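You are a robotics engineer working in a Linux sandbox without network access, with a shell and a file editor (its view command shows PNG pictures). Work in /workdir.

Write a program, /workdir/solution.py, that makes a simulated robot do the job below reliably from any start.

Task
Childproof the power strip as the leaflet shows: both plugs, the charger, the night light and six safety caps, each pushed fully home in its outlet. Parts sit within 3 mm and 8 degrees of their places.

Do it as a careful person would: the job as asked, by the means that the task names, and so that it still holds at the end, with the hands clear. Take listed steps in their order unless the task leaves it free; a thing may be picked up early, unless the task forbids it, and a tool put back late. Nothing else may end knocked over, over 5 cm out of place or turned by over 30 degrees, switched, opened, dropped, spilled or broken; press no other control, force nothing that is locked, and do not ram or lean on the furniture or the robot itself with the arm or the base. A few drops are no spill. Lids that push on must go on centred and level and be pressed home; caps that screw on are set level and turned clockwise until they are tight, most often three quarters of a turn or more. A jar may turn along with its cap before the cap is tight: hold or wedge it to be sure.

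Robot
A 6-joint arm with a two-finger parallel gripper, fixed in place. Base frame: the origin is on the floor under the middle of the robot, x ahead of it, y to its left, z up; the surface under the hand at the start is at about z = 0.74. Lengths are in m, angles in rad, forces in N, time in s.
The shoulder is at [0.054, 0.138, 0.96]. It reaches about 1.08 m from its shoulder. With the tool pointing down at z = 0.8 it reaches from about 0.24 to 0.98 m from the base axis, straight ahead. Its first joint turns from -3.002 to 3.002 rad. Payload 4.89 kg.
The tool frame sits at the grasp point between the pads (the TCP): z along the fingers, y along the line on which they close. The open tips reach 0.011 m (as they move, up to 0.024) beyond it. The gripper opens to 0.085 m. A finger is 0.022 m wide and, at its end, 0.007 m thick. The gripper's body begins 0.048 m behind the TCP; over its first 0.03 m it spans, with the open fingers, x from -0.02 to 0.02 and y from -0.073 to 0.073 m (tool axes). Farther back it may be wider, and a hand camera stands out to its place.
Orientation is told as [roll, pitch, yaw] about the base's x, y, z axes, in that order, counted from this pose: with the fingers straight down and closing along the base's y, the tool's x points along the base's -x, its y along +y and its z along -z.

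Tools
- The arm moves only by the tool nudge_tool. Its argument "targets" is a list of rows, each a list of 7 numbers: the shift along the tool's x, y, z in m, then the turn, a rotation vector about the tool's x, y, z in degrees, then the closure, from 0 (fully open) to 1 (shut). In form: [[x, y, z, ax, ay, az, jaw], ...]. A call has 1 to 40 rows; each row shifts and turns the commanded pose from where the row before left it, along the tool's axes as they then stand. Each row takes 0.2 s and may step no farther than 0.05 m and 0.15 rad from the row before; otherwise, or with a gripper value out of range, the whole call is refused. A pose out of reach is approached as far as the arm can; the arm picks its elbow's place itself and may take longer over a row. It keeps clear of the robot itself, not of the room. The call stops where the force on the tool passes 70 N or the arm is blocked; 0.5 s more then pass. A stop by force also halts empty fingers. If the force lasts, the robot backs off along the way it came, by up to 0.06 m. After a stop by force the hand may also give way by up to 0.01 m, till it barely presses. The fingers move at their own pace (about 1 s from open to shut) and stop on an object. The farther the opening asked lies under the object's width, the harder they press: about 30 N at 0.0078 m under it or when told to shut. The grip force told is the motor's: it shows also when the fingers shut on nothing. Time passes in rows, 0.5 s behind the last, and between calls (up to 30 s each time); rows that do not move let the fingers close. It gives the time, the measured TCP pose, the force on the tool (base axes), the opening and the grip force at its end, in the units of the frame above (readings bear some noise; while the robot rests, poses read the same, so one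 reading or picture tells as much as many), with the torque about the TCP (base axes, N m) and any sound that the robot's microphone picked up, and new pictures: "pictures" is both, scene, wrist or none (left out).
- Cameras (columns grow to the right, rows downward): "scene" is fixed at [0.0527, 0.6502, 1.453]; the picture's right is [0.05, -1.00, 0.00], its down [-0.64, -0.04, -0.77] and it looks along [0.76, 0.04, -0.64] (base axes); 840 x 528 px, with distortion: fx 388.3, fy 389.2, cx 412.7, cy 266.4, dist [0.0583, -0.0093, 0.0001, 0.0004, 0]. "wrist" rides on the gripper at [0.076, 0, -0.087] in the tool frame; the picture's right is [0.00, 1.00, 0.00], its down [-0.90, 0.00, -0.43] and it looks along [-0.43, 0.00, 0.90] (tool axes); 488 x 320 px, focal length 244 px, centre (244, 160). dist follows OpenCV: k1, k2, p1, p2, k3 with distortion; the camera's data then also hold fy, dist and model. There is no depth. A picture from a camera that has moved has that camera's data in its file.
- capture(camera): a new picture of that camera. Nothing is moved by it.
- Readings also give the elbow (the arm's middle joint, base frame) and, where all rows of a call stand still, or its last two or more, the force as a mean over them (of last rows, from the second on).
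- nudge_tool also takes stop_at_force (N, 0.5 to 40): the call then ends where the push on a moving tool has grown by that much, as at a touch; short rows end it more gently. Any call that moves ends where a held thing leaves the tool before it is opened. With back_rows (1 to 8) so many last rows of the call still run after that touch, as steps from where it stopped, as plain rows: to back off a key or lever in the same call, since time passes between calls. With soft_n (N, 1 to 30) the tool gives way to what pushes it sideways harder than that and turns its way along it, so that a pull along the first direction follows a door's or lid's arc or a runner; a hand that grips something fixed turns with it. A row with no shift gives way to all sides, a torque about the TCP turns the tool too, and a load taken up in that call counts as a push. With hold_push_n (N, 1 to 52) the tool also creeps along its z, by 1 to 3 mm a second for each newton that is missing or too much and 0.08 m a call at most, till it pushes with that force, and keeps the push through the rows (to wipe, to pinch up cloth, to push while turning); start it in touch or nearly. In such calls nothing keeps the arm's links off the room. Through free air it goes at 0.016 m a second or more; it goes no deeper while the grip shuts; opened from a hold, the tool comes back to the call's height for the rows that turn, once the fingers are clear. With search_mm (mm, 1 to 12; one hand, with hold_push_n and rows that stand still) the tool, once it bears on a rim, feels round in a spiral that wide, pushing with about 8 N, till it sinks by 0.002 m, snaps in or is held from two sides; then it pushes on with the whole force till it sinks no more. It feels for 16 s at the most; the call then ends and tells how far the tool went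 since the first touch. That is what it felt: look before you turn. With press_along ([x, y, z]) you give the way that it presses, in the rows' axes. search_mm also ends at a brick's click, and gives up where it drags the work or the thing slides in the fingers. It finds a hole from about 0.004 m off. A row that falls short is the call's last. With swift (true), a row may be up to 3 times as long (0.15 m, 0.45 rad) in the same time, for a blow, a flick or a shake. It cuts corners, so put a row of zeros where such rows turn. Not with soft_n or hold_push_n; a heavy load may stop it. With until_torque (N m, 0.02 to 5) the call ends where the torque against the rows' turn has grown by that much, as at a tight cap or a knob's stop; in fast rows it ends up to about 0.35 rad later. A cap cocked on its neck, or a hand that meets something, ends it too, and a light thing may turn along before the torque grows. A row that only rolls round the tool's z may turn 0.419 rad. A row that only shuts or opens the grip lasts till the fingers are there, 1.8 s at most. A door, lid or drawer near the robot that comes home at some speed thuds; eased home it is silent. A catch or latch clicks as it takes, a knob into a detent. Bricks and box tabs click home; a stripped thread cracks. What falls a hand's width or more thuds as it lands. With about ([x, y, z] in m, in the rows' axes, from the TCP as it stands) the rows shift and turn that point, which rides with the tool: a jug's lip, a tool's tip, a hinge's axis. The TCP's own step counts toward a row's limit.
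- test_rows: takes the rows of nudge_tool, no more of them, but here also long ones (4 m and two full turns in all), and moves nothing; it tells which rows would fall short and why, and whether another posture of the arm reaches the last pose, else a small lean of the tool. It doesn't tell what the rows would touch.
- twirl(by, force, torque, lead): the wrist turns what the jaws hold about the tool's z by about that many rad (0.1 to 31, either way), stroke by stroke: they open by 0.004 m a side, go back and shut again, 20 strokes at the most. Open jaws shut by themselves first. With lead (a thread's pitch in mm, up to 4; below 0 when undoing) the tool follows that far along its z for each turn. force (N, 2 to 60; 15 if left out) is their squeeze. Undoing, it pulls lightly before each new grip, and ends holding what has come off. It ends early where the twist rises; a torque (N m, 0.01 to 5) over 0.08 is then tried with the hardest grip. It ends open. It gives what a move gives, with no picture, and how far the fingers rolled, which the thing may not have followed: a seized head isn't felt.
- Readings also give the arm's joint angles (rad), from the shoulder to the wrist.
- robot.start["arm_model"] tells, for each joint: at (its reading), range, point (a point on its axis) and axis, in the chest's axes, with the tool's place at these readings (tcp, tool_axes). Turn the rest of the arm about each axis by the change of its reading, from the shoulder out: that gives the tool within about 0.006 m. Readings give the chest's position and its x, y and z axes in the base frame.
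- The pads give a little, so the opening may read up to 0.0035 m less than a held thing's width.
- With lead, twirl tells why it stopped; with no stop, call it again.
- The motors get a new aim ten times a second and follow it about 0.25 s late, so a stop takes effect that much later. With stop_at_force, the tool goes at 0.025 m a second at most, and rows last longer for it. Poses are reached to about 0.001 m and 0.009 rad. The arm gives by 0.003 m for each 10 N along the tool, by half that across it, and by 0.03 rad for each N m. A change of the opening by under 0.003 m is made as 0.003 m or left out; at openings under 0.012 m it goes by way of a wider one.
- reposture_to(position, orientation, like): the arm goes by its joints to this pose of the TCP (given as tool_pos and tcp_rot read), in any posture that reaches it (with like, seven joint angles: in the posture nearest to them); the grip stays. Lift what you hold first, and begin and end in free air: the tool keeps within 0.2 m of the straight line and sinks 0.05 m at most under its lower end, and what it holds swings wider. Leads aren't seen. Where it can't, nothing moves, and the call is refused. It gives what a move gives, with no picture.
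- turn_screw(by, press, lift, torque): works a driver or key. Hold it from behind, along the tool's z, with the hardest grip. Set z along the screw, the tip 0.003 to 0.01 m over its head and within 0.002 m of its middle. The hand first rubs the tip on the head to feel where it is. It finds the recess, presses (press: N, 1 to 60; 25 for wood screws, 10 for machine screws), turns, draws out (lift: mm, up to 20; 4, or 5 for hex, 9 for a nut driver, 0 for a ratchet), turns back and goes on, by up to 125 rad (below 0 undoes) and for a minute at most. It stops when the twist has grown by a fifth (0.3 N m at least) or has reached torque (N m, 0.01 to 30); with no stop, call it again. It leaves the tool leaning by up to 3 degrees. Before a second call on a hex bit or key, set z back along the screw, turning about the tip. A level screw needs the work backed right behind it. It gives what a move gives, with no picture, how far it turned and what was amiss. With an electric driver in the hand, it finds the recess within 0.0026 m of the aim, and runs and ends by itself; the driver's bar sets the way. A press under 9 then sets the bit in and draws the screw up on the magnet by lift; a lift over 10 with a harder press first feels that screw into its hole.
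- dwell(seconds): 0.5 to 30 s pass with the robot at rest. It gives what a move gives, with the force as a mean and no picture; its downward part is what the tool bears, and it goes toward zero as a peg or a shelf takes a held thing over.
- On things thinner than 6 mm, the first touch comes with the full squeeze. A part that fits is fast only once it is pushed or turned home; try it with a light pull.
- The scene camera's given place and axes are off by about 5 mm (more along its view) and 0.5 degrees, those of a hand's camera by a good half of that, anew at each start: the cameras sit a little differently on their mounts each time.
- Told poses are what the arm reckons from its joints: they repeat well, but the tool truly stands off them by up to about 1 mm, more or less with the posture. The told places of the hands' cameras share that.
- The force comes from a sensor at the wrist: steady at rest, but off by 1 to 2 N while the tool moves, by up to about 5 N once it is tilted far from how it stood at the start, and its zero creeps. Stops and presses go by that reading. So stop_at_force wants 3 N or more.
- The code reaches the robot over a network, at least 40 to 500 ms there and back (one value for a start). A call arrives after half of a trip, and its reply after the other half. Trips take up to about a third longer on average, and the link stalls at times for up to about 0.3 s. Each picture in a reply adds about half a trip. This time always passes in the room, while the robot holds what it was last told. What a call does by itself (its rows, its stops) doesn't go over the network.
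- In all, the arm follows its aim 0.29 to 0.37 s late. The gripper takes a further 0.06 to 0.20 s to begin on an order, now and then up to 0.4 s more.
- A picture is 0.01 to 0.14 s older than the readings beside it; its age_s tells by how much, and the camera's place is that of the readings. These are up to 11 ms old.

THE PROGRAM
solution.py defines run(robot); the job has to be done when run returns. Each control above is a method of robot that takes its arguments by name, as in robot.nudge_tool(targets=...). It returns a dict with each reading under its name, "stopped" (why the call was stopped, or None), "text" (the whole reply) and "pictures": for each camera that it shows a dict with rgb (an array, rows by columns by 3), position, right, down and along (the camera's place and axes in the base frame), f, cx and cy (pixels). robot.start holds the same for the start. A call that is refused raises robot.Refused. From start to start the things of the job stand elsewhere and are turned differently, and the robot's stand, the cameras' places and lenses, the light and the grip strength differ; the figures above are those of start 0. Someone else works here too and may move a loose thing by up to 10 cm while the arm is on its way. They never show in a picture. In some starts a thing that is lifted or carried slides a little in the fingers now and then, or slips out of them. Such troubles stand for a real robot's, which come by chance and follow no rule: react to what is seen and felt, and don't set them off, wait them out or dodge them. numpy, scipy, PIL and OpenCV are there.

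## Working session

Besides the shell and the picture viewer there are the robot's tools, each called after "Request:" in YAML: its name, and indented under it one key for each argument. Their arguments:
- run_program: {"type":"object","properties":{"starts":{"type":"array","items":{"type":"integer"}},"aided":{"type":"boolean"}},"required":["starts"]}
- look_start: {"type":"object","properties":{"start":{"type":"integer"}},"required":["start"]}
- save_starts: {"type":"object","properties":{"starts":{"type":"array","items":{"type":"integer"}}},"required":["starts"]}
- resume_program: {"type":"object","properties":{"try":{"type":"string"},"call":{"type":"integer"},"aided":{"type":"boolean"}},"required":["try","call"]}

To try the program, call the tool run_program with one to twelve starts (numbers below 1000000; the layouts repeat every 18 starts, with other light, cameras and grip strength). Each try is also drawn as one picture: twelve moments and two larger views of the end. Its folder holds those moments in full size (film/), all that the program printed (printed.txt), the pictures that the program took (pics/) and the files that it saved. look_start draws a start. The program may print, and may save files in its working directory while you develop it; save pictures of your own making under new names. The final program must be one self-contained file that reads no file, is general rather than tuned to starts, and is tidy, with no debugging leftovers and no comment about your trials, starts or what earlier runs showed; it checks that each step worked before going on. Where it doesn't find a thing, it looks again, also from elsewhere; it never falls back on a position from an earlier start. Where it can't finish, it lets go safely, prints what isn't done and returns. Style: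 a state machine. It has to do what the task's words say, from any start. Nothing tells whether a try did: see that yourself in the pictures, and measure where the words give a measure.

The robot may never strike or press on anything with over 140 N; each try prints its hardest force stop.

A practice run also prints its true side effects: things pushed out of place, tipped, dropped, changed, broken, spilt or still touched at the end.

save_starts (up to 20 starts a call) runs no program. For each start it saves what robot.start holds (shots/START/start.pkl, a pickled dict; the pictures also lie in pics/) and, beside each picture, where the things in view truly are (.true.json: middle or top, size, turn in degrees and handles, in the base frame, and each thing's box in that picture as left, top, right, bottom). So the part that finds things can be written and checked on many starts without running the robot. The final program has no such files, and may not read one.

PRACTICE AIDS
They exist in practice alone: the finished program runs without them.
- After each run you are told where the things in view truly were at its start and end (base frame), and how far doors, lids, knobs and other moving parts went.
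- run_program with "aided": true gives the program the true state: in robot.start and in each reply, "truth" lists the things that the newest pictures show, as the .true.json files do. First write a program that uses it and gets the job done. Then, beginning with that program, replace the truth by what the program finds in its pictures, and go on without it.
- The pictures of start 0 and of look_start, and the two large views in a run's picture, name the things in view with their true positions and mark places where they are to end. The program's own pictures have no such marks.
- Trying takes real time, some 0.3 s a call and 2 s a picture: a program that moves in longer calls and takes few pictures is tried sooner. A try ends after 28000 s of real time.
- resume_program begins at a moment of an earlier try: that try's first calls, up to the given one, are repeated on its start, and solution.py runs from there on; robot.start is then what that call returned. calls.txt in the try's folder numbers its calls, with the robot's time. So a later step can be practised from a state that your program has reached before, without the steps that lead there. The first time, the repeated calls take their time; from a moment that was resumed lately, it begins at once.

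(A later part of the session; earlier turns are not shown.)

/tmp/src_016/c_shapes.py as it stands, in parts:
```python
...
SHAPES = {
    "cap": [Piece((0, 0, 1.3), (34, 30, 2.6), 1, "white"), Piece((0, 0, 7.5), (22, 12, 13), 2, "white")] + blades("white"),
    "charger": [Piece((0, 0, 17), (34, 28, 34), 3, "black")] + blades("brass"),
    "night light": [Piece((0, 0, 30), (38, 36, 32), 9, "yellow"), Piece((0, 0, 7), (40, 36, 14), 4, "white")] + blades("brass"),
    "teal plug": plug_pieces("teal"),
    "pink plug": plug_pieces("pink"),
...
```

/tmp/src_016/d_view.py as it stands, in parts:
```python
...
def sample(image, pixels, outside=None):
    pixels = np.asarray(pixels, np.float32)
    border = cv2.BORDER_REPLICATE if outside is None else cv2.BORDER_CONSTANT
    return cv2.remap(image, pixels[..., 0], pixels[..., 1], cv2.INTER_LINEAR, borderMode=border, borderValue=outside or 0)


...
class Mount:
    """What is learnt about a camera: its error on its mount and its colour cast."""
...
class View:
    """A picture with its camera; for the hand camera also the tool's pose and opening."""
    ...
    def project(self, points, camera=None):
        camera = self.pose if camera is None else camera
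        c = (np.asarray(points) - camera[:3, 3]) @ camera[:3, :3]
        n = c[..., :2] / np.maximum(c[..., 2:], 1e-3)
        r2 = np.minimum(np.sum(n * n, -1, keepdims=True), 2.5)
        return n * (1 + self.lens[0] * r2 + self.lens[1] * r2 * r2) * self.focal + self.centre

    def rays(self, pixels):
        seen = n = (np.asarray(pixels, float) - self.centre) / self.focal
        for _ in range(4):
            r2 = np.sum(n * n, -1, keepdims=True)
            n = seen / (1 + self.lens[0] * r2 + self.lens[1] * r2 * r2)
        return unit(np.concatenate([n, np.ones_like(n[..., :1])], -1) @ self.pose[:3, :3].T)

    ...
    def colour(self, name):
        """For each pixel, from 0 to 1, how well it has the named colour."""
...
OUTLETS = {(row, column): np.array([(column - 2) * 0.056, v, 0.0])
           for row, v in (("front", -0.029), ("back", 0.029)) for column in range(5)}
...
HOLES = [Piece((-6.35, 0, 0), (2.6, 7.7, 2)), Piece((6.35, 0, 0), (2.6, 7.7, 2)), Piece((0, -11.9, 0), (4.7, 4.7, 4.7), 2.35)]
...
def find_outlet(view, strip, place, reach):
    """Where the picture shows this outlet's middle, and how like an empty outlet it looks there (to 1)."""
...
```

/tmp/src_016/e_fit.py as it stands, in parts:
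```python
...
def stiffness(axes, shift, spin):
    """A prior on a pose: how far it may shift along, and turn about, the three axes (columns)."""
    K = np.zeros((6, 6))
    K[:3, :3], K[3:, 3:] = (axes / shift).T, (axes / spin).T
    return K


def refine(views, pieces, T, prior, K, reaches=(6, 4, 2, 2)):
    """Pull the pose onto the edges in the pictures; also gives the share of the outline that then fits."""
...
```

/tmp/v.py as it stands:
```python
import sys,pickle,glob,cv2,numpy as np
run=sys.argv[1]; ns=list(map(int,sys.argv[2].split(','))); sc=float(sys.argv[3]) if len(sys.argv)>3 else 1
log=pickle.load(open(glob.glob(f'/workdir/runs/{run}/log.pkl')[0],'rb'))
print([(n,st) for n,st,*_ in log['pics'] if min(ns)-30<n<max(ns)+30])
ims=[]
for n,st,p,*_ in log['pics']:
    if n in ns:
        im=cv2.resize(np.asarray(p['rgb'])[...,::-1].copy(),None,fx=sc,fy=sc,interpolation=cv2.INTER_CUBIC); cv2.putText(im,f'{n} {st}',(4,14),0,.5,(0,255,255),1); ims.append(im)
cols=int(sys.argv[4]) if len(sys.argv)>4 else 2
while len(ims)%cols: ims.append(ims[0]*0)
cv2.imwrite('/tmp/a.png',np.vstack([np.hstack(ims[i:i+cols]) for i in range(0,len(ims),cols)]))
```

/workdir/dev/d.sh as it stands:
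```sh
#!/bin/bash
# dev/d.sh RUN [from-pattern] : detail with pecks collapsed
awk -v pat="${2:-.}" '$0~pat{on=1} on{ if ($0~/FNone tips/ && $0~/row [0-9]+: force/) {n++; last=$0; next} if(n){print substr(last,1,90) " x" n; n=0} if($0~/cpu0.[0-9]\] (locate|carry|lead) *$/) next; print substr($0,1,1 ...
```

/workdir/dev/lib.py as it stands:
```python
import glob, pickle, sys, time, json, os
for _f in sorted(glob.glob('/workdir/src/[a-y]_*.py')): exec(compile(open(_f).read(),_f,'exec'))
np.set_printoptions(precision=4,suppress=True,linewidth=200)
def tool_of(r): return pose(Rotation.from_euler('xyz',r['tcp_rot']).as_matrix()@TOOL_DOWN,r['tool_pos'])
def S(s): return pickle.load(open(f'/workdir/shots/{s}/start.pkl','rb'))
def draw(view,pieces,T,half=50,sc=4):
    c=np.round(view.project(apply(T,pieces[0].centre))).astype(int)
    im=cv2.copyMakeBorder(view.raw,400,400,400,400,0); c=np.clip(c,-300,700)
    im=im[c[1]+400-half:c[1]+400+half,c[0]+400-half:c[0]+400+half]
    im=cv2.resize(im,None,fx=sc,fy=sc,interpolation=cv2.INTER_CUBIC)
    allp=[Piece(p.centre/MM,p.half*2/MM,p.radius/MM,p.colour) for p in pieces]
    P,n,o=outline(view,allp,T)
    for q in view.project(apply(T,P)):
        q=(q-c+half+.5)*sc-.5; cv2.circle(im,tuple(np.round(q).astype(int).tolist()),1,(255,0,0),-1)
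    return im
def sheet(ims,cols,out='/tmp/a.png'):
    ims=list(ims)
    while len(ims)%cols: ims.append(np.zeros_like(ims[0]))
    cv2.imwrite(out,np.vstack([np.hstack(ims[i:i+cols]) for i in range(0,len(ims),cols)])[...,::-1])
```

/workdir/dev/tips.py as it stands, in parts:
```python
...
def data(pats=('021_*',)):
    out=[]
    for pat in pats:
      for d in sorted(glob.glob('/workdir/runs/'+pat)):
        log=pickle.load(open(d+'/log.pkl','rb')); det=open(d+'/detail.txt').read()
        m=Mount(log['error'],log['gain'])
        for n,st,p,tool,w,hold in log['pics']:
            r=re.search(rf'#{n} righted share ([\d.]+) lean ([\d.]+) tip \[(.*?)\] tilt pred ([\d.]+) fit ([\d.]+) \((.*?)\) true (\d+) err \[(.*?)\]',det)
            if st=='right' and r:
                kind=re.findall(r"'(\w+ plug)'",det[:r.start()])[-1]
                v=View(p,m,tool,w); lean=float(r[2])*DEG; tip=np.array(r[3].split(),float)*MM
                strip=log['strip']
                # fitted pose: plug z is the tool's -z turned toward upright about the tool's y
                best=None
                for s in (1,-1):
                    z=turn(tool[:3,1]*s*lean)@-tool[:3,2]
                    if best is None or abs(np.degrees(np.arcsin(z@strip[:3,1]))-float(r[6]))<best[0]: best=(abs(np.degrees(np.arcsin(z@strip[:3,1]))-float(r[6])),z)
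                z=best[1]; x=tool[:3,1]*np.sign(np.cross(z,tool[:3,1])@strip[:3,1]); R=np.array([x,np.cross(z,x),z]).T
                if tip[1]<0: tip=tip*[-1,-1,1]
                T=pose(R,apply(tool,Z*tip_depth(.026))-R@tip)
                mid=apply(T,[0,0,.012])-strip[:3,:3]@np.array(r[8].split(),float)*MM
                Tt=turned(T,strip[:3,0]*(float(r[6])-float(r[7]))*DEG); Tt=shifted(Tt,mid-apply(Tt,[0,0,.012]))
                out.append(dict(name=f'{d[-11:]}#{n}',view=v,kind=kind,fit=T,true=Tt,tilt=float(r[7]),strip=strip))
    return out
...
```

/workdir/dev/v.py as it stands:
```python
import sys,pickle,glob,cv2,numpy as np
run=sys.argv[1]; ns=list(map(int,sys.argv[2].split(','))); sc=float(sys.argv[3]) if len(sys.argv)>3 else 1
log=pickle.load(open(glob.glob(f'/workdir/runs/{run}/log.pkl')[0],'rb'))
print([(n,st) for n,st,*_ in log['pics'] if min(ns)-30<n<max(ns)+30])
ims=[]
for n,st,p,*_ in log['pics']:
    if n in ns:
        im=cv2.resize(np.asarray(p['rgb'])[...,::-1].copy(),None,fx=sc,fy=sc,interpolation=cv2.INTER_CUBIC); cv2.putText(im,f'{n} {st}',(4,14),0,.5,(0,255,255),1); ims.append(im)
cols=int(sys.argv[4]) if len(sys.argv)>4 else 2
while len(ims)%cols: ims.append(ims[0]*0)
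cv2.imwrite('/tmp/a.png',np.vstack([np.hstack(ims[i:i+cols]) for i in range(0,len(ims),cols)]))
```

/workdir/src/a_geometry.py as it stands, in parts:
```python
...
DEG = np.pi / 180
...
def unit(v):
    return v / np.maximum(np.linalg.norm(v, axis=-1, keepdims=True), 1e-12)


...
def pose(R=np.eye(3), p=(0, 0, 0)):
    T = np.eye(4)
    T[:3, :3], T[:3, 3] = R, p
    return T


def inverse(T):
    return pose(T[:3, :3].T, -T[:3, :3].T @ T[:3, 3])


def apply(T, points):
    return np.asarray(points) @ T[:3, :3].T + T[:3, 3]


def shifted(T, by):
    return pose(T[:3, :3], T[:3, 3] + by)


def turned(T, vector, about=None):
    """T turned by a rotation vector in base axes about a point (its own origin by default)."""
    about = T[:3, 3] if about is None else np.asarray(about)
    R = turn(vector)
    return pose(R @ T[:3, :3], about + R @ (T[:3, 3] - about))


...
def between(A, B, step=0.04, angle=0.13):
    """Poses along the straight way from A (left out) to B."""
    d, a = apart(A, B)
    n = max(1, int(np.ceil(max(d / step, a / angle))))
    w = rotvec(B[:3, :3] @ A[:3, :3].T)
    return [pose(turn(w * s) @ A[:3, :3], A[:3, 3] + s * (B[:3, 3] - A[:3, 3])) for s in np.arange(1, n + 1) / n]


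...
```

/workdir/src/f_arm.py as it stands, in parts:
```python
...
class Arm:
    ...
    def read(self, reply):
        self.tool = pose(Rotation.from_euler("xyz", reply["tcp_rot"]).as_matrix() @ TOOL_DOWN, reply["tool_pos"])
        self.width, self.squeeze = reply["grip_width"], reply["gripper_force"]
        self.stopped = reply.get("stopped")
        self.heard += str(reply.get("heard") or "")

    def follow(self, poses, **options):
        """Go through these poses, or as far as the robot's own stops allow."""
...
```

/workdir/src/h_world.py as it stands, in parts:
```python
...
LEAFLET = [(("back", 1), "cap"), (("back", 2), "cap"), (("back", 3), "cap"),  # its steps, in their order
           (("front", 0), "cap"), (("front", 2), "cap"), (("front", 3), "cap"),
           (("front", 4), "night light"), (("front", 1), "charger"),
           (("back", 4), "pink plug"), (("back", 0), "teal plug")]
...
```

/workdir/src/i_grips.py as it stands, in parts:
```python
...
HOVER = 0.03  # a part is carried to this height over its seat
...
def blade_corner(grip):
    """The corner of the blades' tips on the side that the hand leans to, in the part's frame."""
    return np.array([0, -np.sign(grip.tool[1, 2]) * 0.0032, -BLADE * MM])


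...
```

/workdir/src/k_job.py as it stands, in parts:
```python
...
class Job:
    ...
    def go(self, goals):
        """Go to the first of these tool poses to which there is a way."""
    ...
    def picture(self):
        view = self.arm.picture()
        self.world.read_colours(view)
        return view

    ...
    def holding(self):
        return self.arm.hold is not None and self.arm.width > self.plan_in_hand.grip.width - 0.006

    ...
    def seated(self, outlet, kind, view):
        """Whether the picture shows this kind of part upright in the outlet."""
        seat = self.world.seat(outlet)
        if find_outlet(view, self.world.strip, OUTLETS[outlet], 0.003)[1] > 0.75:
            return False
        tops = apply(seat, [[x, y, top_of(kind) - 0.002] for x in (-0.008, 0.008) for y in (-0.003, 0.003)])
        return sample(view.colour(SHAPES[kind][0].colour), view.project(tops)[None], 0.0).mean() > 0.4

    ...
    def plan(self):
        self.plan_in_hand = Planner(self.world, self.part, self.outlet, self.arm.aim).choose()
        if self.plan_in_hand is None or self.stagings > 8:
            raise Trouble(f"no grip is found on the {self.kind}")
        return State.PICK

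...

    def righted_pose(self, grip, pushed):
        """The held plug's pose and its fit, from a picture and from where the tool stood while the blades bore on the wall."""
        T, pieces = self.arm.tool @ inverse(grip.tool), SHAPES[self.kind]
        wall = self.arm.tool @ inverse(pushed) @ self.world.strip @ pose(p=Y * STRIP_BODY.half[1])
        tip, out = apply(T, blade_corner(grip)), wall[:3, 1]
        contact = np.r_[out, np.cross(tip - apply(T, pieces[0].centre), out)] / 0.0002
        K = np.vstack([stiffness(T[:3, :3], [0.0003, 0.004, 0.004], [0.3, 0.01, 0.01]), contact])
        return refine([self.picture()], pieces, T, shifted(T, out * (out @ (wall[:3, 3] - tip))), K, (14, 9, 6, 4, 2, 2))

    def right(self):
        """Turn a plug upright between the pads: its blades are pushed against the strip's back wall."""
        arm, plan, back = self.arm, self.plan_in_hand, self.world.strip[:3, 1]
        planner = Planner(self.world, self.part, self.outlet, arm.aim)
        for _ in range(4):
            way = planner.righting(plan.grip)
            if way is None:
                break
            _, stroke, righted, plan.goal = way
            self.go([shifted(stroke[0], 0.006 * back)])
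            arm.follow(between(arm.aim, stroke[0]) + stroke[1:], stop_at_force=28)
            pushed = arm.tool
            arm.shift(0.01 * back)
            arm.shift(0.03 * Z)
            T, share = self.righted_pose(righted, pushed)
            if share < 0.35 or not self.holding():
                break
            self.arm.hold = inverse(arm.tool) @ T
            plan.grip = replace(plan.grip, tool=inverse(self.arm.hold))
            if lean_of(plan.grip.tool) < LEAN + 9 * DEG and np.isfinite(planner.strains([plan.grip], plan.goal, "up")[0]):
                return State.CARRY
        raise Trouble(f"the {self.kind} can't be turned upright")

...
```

View /tmp/a.png

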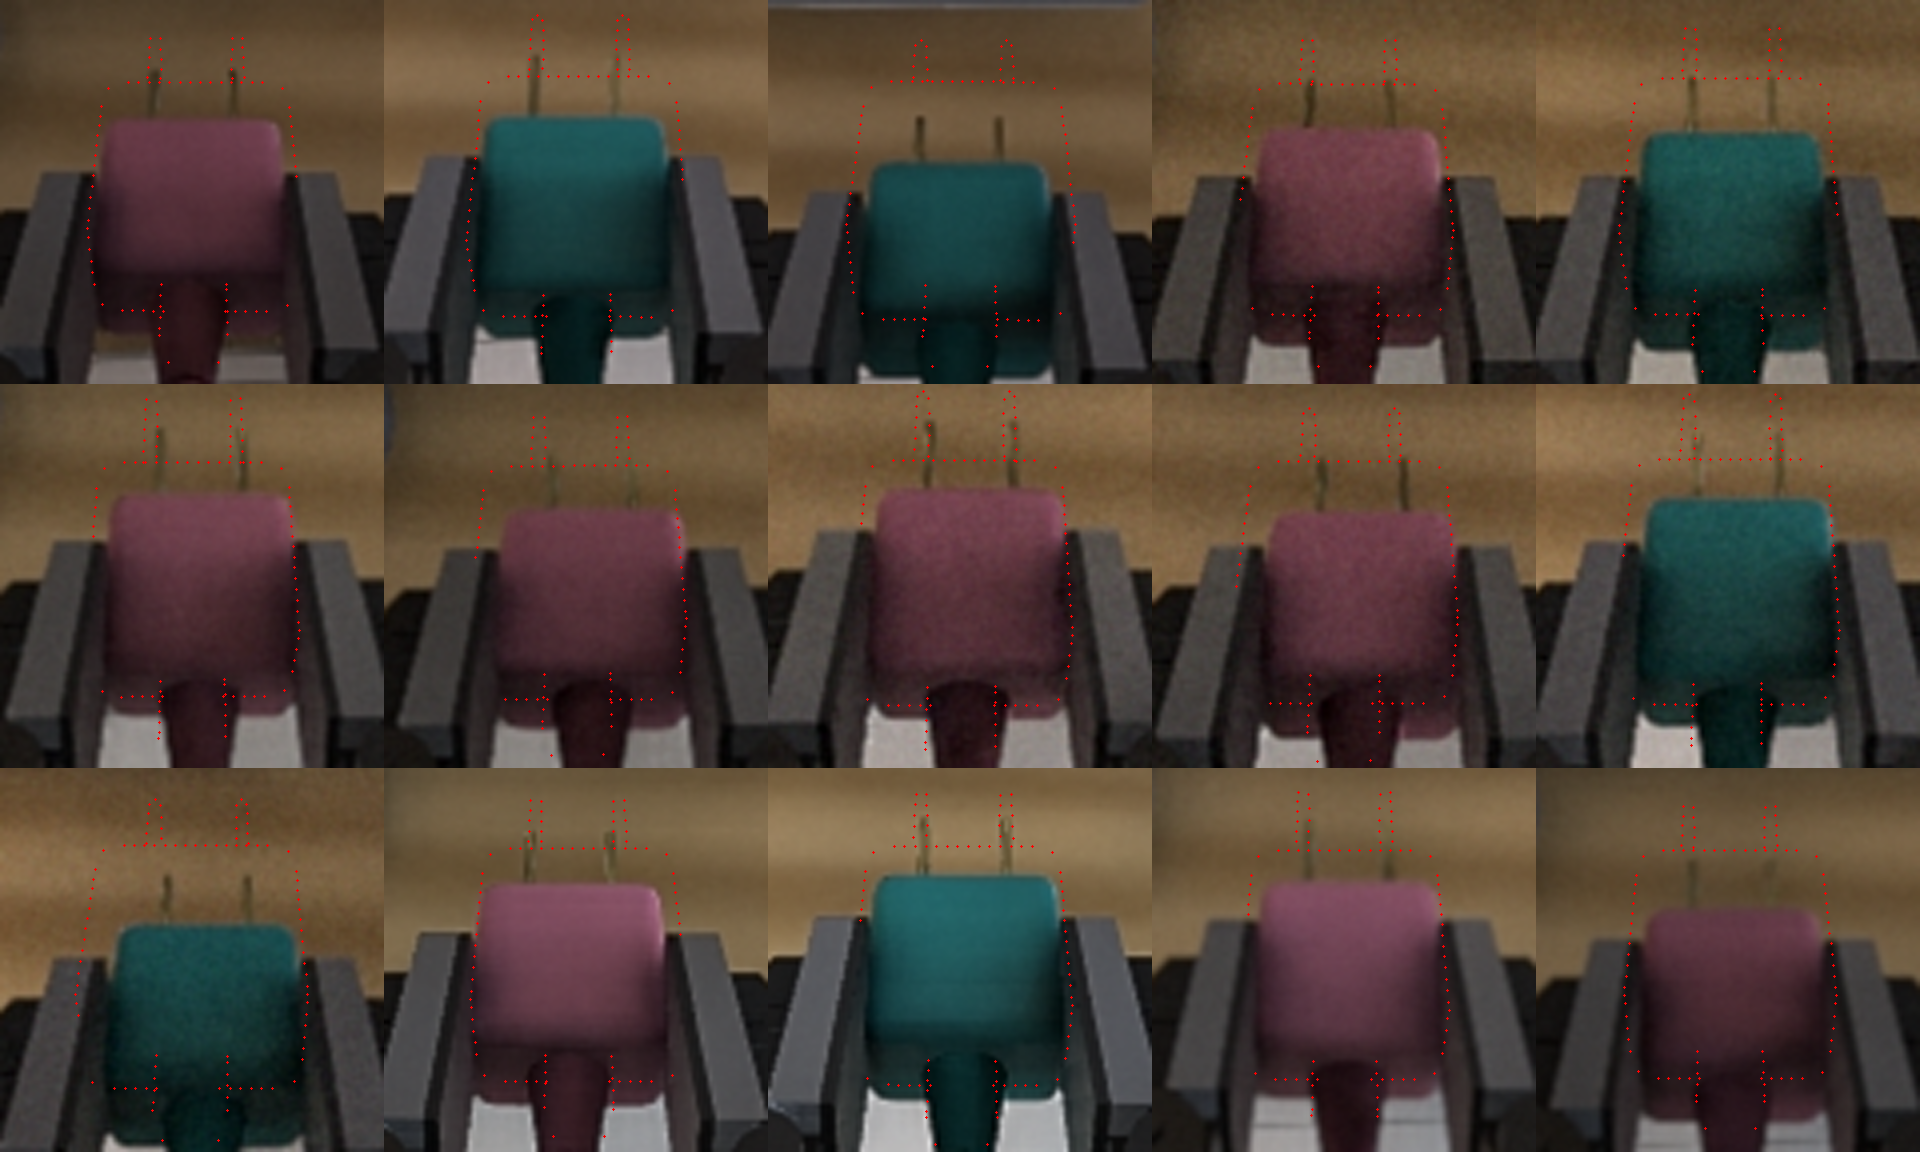

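```bash
cd /workdir && sed -i 's/if tip\[1\]<0: tip=tip\*\[-1,-1,1\]/if tip[1]>0: tip=tip*[-1,-1,1]/' dev/tips.py && python3 - <<'E'
exec(open('/workdir/dev/tips.py').read().split("if __name__")[0])
D=data(); ims=[]
for d in [D[i] for i in (0,2,5,10,16)]: ims.append(draw(d['view'],SHAPES[d['kind']],d['true'],48,4))
for d in [D[i] for i in (0,2,5,10,16)]: ims.append(draw(d['view'],SHAPES[d['kind']],d['fit'],48,4))
sheet(ims,5)
E
```

```text
(no output)
```

View /tmp/a.png

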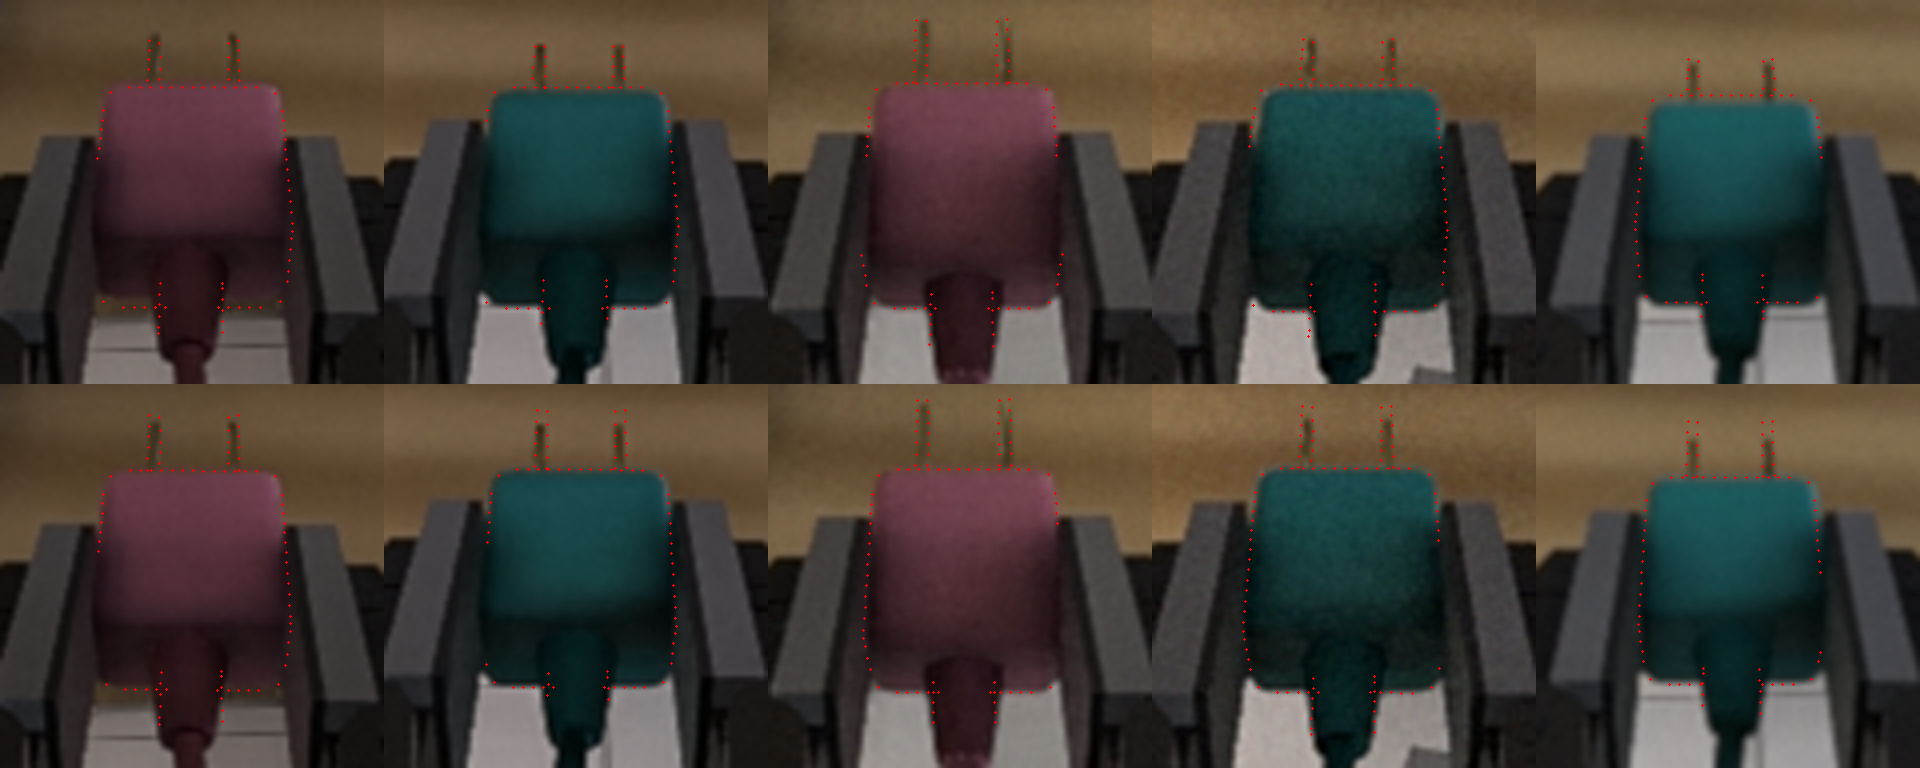

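```bash
cd /workdir && cat > dev/tips2.py <<'E'
exec(open('/workdir/dev/tips.py').read().split("if __name__")[0])
def blade_ends(view,T,corner,mode):
    """pixel where the blades end"""
    tips=view.project(apply(T,[corner+[x,0,0] for x in (-.00635,.00635)]))
    root=view.project(apply(T,[0,np.sign(corner[1])*.008,.001]))[1]
    rows=root-np.arange(2,36,.5)
    px=np.stack(np.broadcast_arrays(tips[:,0,None,None]+np.arange(-5,5.1,.5),rows[:,None]),-1)
    img=view.rgb
    p=np.stack([sample(img,q) for q in px])  # blade,row,col,rgb
    ridge=p[:,:,6:-6]-(p[:,:,:-12]+p[:,:,12:])/2
    ridge=np.linalg.norm(ridge,axis=-1)
    prof=0
    for r in ridge: prof=prof+r[:,r[:12].mean(0).argmax()]
    gain=np.cumsum(prof-(np.median(prof[:12])+np.median(prof[-16:]))/2)
    return np.array([tips[:,0].mean(),rows[gain.argmax()]-.25]),np.median(prof[:12])/np.median(prof[-16:])
def est(d,shift=.002,rim=0):
    view,pieces=d['view'],SHAPES[d['kind']]
    strip=d['strip']; T0=d['true']
    rng=np.random.default_rng(1)
    T0=shifted(turned(T0,strip[:3,0]*(d['tilt']-8)*DEG,apply(T0,[0,0,.021])),0)
    T0=shifted(T0,T0[:3,:3]@[0,*d['noise']])
    corner=np.array([0,np.sign(apply(inverse(T0),view.eye)[1])*.0032,-.016])
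    K=stiffness(T0[:3,:3],[.0003,shift,shift],[.3,.01,.01])
    T,share=refine([view],pieces,T0,T0,stiffness(T0[:3,:3],[.0003,shift,shift],[.01,.01,.01]),(14,9,6,4,2))
    end,c=blade_ends(view,T,corner,0)
    n=unit(np.cross(view.rays(end),view.pose[:3,0]))
    tip=apply(T0,corner)
    row=np.r_[n,np.cross(tip-apply(T0,pieces[0].centre),n)]/.00003
    # prior: turned about the pads so that the tip meets the plane
    piv=apply(T0,[0,0,.021]); a=(n@(view.eye-tip))/(n@np.cross(T0[:3,0],tip-piv))
    P=turned(T0,T0[:3,0]*a,piv)
    T,share=refine([view],pieces,T,P,np.vstack([K,row]),(6,4,2,2))
    return T,share,c
if __name__=='__main__':
  D=data(); rng=np.random.default_rng(0)
  for d in D: d['noise']=rng.normal(0,.001,2)
  for shift in (.004,.001,.0003):
    E=[]
    for d in D:
        T,share,c=est(d,shift); s=d['strip']
        tilt=np.degrees(np.arcsin(T[:3,2]@s[:3,1]))
        e=(apply(T,[0,0,-.016])-apply(d['true'],[0,0,-.016]))@s[:3,:3]*1000
        E.append([tilt-d['tilt'],*e[1:]])
        if shift==.001: print(d['name'],d['kind'][:4],f"{share:.2f} c{c:.1f} true {d['tilt']} err {tilt-d['tilt']:.1f}",e.round(1))
    print(shift,np.mean(E,0),np.std(E,0))
E
python3 dev/tips2.py
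```

```text
0.004 [-1.938   2.0872 -1.4137] [4.8074 2.1962 0.6689]
021_start36#347 pink 0.59 c16.2 true 7.0 err 0.5 [ 0.1 -0.5 -0.6]
021_start36#398 teal 0.78 c27.1 true 12.0 err -1.5 [ 0.1  1.5 -1.1]
021_start36#403 teal 0.79 c46.0 true 3.0 err -1.8 [-0.   1.1 -0.1]
021_start37#303 pink 0.75 c10.6 true 5.0 err -1.4 [-0.2  0.7 -0.7]
021_start37#340 teal 0.85 c8.3 true 8.0 err -0.1 [ 0.   0.8 -0.9]
021_start38#312 pink 0.80 c21.0 true 16.0 err -2.5 [-0.3  1.6 -0.5]
021_start38#317 pink 0.59 c4.5 true 8.0 err -1.8 [-0.3 -0.3  0.1]
021_start40#348 pink 0.52 c16.4 true 13.0 err -19.9 [-0.1 10.8 -1.5]
021_start40#353 pink 0.75 c8.9 true 5.0 err -1.4 [-0.3  0.7 -0.3]
021_start40#412 teal 0.76 c5.9 true 12.0 err -0.8 [-0.3  0.7 -0.5]
021_start40#417 teal 0.58 c7.8 true 3.0 err 0.5 [-0.3 -0.1  0.6]
021_start41#293 pink 0.71 c24.8 true 7.0 err -3.1 [ 0.4  0.1 -0.4]
021_start41#332 teal 0.88 c36.9 true 8.0 err -0.7 [ 0.  -0.2 -1.4]
021_start42#295 pink 0.85 c14.4 true 13.0 err -3.2 [ 0.   2.2 -0.9]
021_start42#300 pink 0.83 c5.9 true 6.0 err -1.0 [0.1 0.8 0.1]
021_start42#339 teal 0.80 c18.2 true 10.0 err -1.7 [-0.1  1.2 -0.6]
021_start42#344 teal 0.85 c57.7 true 1.0 err -3.2 [-0.1  2.4  0.3]
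021_start42#377 teal 0.86 c21.9 true 9.0 err -0.7 [-0.1  1.4 -0.2]
021_start42#382 teal 0.85 c38.9 true 1.0 err -1.8 [-0.3  1.5 -0.3]
0.001 [-2.3922  1.3786 -0.4641] [4.2533 2.3662 0.53  ]
0.0003 [-2.0582  1.0199 -0.0035] [4.5934 2.5536 0.6443]
```

```bash
cd /workdir && for r in runs/021_*; do echo $r $(grep -c "] inspect" $r/detail.txt); done; python3 dev/v.py 021_start42 408,410 2 2
```

```text
runs/021_start36 1
runs/021_start37 1
runs/021_start38 3
runs/021_start40 3
runs/021_start41 1
runs/021_start42 3
[(382, 'right'), (384, 'carry'), (408, 'inspect'), (410, 'inspect'), (424, 'inspect'), (426, 'inspect')]
```

View /tmp/a.png

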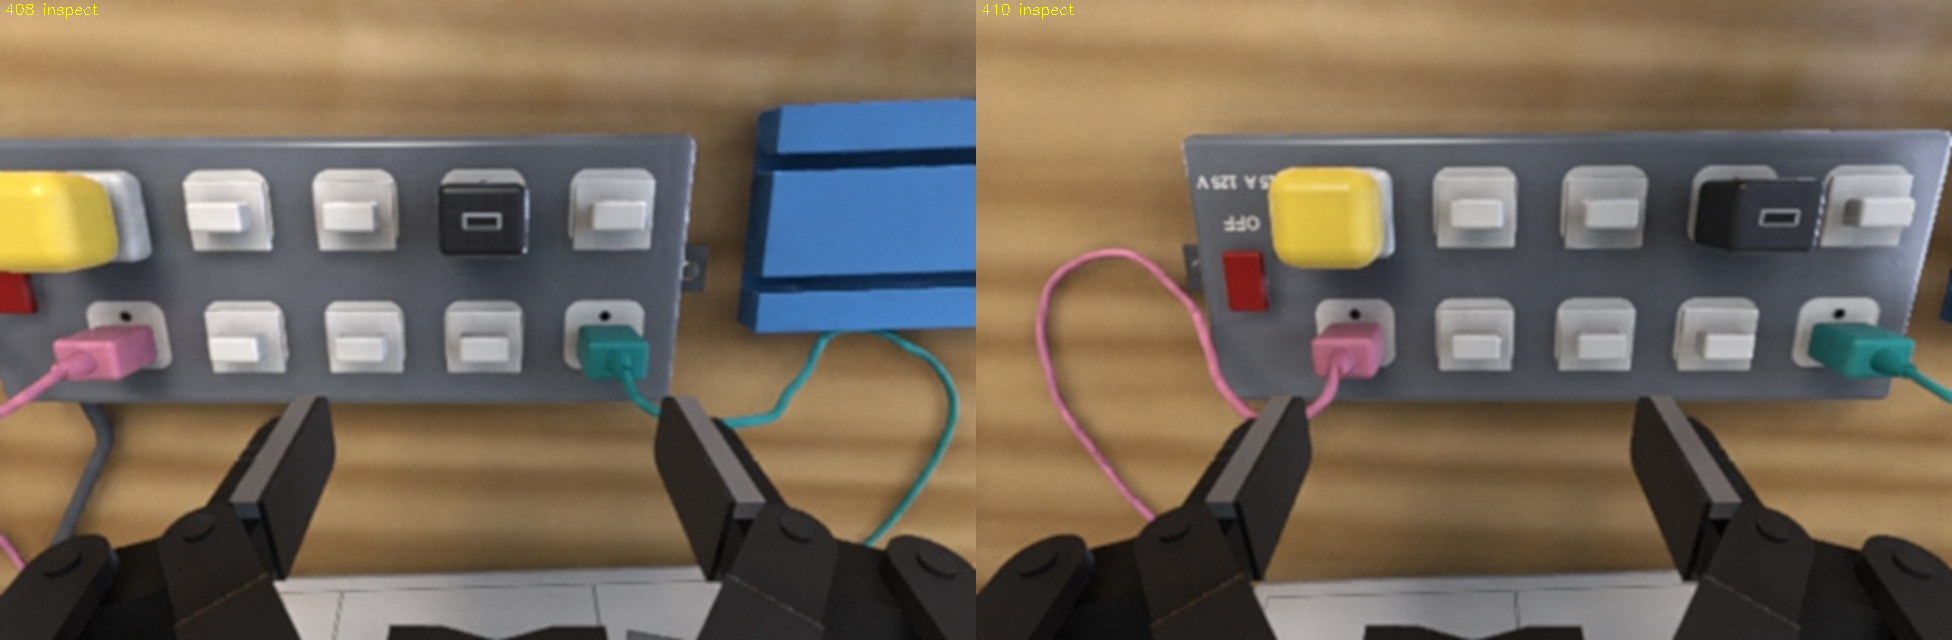

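```bash
cd /workdir && python3 - <<'E'
exec(open('/workdir/dev/lib.py').read())
for d in sorted(glob.glob('runs/021_*')):
    log=pickle.load(open(d+'/log.pkl','rb')); m=Mount(log['error'],log['gain']); strip=log['strip']
    for st in ('calibrate','inspect'):
      vs=[View(p,m,tool,w) for n,s,p,tool,w,h in log['pics'] if s==st][:2]
      for v in vs[:1]:
        out=[]
        for o,k in LEAFLET:
            seat=strip@pose(p=OUTLETS[o])
            holes=sample(v.colour('light'),v.project(apply(seat,[h.centre for h in HOLES]))[None],0.)[0]
            face=sample(v.colour('light'),v.project(apply(seat,[[0,0,0],[0,.008,0],[-.01,-.009,0],[.01,-.009,0]]))[None],0.)[0]
            out.append(f"{find_outlet(v,strip,OUTLETS[o],.003)[1]:.2f}/{holes.max()/max(face.min(),1):.2f}")
        print(d[-2:],st[:3],*out)
E
```

```text
36 cal 0.99/0.22 0.98/0.24 0.78/0.64 0.99/0.37 0.82/0.29 0.66/1.04 0.99/0.32 0.99/0.28 0.99/0.18 0.98/0.27
36 ins 0.75/1.19 0.77/1.13 0.00/1.13 0.69/1.70 0.64/2.04 0.74/1.73 0.43/1.05 0.08/3.49 0.61/1.07 0.49/1.08
37 cal 0.99/0.18 0.96/0.21 0.80/0.62 0.98/0.32 0.71/0.56 0.65/1.04 0.98/0.31 0.99/0.24 0.99/0.20 0.98/0.24
37 ins 0.71/1.50 0.71/1.60 0.73/1.72 0.70/1.67 0.60/2.26 0.70/2.12 0.32/1.12 0.00/1.69 0.70/1.09 0.50/1.07
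38 cal 0.99/0.29 0.98/0.28 0.86/0.52 0.99/0.44 0.75/0.41 0.64/1.05 0.99/0.31 0.99/0.35 0.99/0.22 0.99/0.33
38 ins 0.76/1.17 0.77/1.13 0.80/1.16 0.68/1.65 0.66/2.00 0.76/1.69 0.44/1.04 0.00/2.74 0.62/1.09 0.50/1.26
40 cal 0.99/0.30 0.99/0.29 0.99/0.23 0.98/0.25 0.98/0.22 0.00/0.21 0.99/0.20 0.00/0.21 0.99/0.25 0.99/0.34
40 ins 0.76/1.23 0.75/1.11 0.77/1.16 0.71/1.73 0.65/2.20 0.73/1.86 0.41/1.04 0.07/3.01 0.59/1.11 0.50/1.09
41 cal 0.98/0.19 0.95/0.22 0.86/0.51 0.99/0.29 0.72/0.71 0.60/1.00 0.98/0.27 0.99/0.27 0.98/0.14 0.98/0.20
41 ins 0.69/1.54 0.73/1.39 0.75/1.36 0.68/1.66 0.61/2.07 0.70/2.02 0.35/1.13 0.00/1.58 0.73/1.07 0.48/1.10
42 cal 0.99/0.29 0.96/0.36 0.76/0.63 0.99/0.43 0.68/0.64 0.60/1.05 0.98/0.39 0.99/0.39 0.99/0.30 0.99/0.36
42 ins 0.75/1.24 0.78/1.11 0.78/1.13 0.69/1.62 0.65/2.01 0.73/1.82 0.41/1.07 0.00/2.83 0.59/1.11 0.49/1.11
```

```bash
cd /workdir && dev/d.sh 021_start36 "#8[0-9]" | head -24; grep -n "left the\|stagings" runs/016_*/printed.txt | cut -c1-150
```

```text
     #84 FNone fing [-0.2 -0.2  0.1] f[-0.1, 0.3, 1.2] w0.0  stopped in row 7: force; 
     #85 F5 fing [ 0.2 -0.2  0. ] f[-1.0, -0.5, 4.3] w0.0  
     #86 F15 fing [ 0.2  0.  -0.1] f[-3.4, -1.4, 14.6] w0.0  
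     #87 F24 fing [ 0.1  0.3 -0.1] f[-5.8, -3.3, 24.9] w0.0  
     #88 F33 fing [-0.1  0.8 -0.3] f[-6.1, -2.3, 32.0] w0.0  
     #89 F5 fing [-0.   0.9 -0.1] f[0.5, 1.3, 5.6] w0.0  
[209s #79-90 cpu0.2] press 
[209s #90-90 cpu0.0] choose ('back', 3) ('cap', array([0.602, 0.612, 0.758]), 0.94) loose 8
   #95 recognise cap n2 share 0.97 at [0.6   0.612 0.756] tilt 0.0 err [-0.1  0.3  0.4] yaw -0.2 truetilt 0
[217s #95-95 cpu0.2] plan final True sq True w12 m0.65 tilt 0>0 to [0.797 0.461 0.771]
     #99 refine pick share 0.02 tips moved 1.1 turn 0.4
[226s #95-99 cpu0.1] pick w26.2 F0.1
pick: the cap isn't where it was
[226s #99-99 cpu0.0] recover 
[226s #99-99 cpu0.0] choose ('back', 3) ('cap', array([0.547, 0.441, 0.758]), 0.94) loose 8
   #104 recognise cap n2 share 0.96 at [0.545 0.442 0.756] tilt 0.1 err [0.6 0.6 0.5] yaw 0.4 truetilt 0
[235s #104-104 cpu0.2] plan final True sq True w12 m0.65 tilt 0>0 to [0.797 0.461 0.771]
     #107 refine pick share 0.98 tips moved 0.6 turn 0.1
[249s #104-110 cpu0.1] pick w12.2 F30.8
     #113 F9 tips [ -0.4   0.1 -13.2] f[1.3, 1.2, 1.0] w12.2  stopped in row 3: it sank and bears again, or is held from two sides; e i
        mean force: [-0.9, -0.24, 6.2] | the tool went since the first touch: [-0.0009, -0.0007, 0.0002]
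     #114 F22 tips [ -0.5   0.3 -14.7] f[-4.7, -2.5, 21.5] w12.2 snap 
     #115 F2 tips [ -0.5   0.3 -14.7] f[0.1, -0.3, 2.3] w12.2  
[271s #111-117 cpu0.0] insert 
runs/016_start14/printed.txt:7:SETBACKS 5 stagings 10 snaps 9
runs/016_start19/printed.txt:2:SETBACKS 0 stagings 8 snaps 10
runs/016_start2/printed.txt:10:SETBACKS 8 stagings 9 snaps 9
runs/016_start21/printed.txt:7:SETBACKS 5 stagings 9 snaps 9
runs/016_start23/printed.txt:1:#356 press: a move fell short: stopped in row 2: the held thing left the tool; the commanded pose is now the measured o
runs/016_start23/printed.txt:4:#400 recover: a move fell short: stopped in row 27: the held thing left the tool; the commanded pose is now the measure
runs/016_start23/printed.txt:7:SETBACKS 5 stagings 5 snaps 10
runs/016_start25/printed.txt:2:SETBACKS 0 stagings 7 snaps 10
```

```bash
cd /workdir && cp -r src /tmp/src_021 && python3 - <<'E'
p='src/e_fit.py'; s=open(p).read()
s+='''

def blade_end(view, T, corner):
    """The pixel between the ends of a held plug's blades, which show as two thin lines that run up from its body."""
    tips = view.project(apply(T, [corner + [x, 0, 0] for x in (-0.00635, 0.00635)]))
    rows = view.project(apply(T, [0, np.sign(corner[1]) * 0.008, 0.001]))[1] - np.arange(2, 36, 0.5)
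    line = 0
    for tip in tips:
        rgb = sample(view.rgb, np.dstack(np.meshgrid(tip[0] + np.arange(-10, 11) / 2, rows)))
        ridge = np.linalg.norm(rgb[:, 6:-6] - (rgb[:, :-12] + rgb[:, 12:]) / 2, axis=2)
        line = line + ridge[:, ridge[:12].mean(0).argmax()]
    excess = np.cumsum(line - 0.4 * np.median(line[:12]) - 0.6 * np.median(line[-16:]))
    return np.array([tips[:, 0].mean(), rows[excess.argmax()] - 0.7])


def fit_held_plug(view, pieces, T, corner):
    """A held plug's pose and its fit.  Its outline hardly tells how it has turned between the pads; its blades' length does."""
    free = [0.0003, 0.0007, 0.0007]
    placed, _ = refine([view], pieces, T, T, stiffness(T[:3, :3], free, [0.01, 0.01, 0.01]), (14, 9, 6, 4, 2))
    normal = unit(np.cross(view.rays(blade_end(view, placed, corner)), view.pose[:3, 0]))
    pads = apply(T, [0, 0, 0.021])
    for _ in range(3):
        tip = apply(T, corner)
        T = turned(T, T[:3, 0] * np.clip((normal @ (view.eye - tip)) / (normal @ np.cross(T[:3, 0], tip - pads)), -0.3, 0.3), pads)
    on_sight = np.r_[normal, np.cross(apply(T, corner) - apply(T, pieces[0].centre), normal)] / 0.00003
    return refine([view], pieces, T, T, np.vstack([stiffness(T[:3, :3], free, [0.3, 0.01, 0.01]), on_sight]), (9, 6, 4, 2, 2))
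'''
open(p,'w').write(s)

p='src/k_job.py'; s=open(p).read()
a=s.index('    def righted_pose(self'); b=s.index('    def right(self)')
s=s[:a]+s[b:]
s=s.replace('''            _, stroke, righted, plan.goal = way
            self.go([shifted(stroke[0], 0.006 * back)])
            arm.follow(between(arm.aim, stroke[0]) + stroke[1:], stop_at_force=28)
            pushed = arm.tool
            arm.shift(0.01 * back)
            arm.shift(0.03 * Z)
            T, share = self.righted_pose(righted, pushed)
            if share < 0.35 or not self.holding():
''','''            _, stroke, righted, plan.goal = way
            self.go([shifted(stroke[0], 0.006 * back)])
            arm.follow(between(arm.aim, stroke[0]) + stroke[1:], stop_at_force=28)
            arm.shift(0.01 * back)
            arm.shift(0.03 * Z)
            arm.hold = inverse(righted.tool)
            self.go([shifted(plan.goal, Z * HOVER) @ righted.tool])
            T, share = fit_held_plug(self.picture(), SHAPES[self.kind], arm.tool @ arm.hold, blade_corner(righted))
            if share < 0.35 or not self.holding():
''')
s=s.replace("0.003)[1] > 0.75:","0.003)[1] > 0.9:")
open(p,'w').write(s)
E
cat > /tmp/t.py <<'E'
exec(open('/workdir/dev/tips.py').read().split("if __name__")[0])
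D=data(); rng=np.random.default_rng(0); E=[]
for d in D:
    s=d['strip']; T0=turned(d['true'],s[:3,0]*(d['tilt']-8)*DEG,apply(d['true'],[0,0,.021])); T0=shifted(T0,T0[:3,:3]@[0,*rng.normal(0,.001,2)])
    corner=np.array([0,np.sign(apply(inverse(T0),d['view'].eye)[1])*.0032,-.016])
    T,share=fit_held_plug(d['view'],SHAPES[d['kind']],T0,corner)
    tilt=np.degrees(np.arcsin(T[:3,2]@s[:3,1])); e=(apply(T,[0,0,-.016])-apply(d['true'],[0,0,-.016]))@s[:3,:3]*1000
    E.append([tilt-d['tilt'],*e[1:],share])
print(np.round(E,1).T)
E
python3 /tmp/t.py; cat dev/pk4.py
```

```text
[[  1.4   0.7  -0.1   0.2   0.7  -1.2   0.  -17.5  -0.3   0.2   1.6  -0.2   0.9  -1.3   0.2  -1.2  -0.9   0.1  -0.3]
 [ -1.    0.1  -0.1  -0.2   0.1   0.8  -1.5   9.3  -0.1  -0.2  -0.9  -1.3  -1.1   1.1  -0.    0.5   1.    0.7   0.2]
 [ -0.3  -0.3   0.2  -0.4  -0.6  -0.1   0.4  -1.6  -0.1   0.2   1.1  -0.2  -1.   -0.6   0.3  -0.3   0.4   0.2  -0. ]
 [  0.6   0.7   0.7   0.7   0.8   0.8   0.6   0.6   0.7   0.7   0.5   0.7   0.9   0.8   0.8   0.8   0.8   0.8   0.8]]
exec(open('/workdir/dev/plantest.py').read().split("if __name__")[0])
exec(open('/workdir/dev/pk.py').read().split("if __name__")[0])
for s in map(int,sys.argv[1:]):
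    w,views=world_for(s); log=logof(s); tr={}
    for p,t,wd,trr in log['views']:
        for x in trr or []:
            if x['name'] in NAME: tr[NAME[x['name']]]=x
    out=[]
    for outlet,kind in LEAFLET[8:]:
        part=[p for p in w.loose if p.kind==kind][0]; part.pose=true_pose(tr[kind]); txt=kind[:2]; t0=time.time()
        for k in range(4):
            PL=Planner(w,part,outlet,views[0].tool); pl=PL.choose()
            if pl is None: txt+=' NONE'; break
            K=w.kinematics; dq=(K.solve(pl.goal@pl.grip.tool)[0]-K.solve(part.pose@pl.grip.tool)[0])[0,5]
            txt+=f" [{'' if pl.grip.square else 'SKEW '}{'' if pl.upright else 'RIGHT '}m{pl.grip.merit:.1f} {desc(w,part.pose,pl.grip)[4:]}>{desc(w,pl.goal,pl.grip)[4:]} dq{np.degrees(dq):.0f} cam{'F' if pl.grip.tool[2,0]<0 else 'B'}"+('' if pl.final else f" uv{apply(inverse(w.strip),pl.goal[:3,3])[:2].round(2)} d{np.linalg.norm(PL.device-pl.goal[:3,3]):.2f}")+']'
            if pl.final: break
            part.pose=pl.goal; part.place=pl.goal[:3,3]
        out.append(txt+f' {time.time()-t0:.0f}s'); w.loose.remove(part); w.home[outlet]=kind
    print(s,' '.join(out),flush=True)
```

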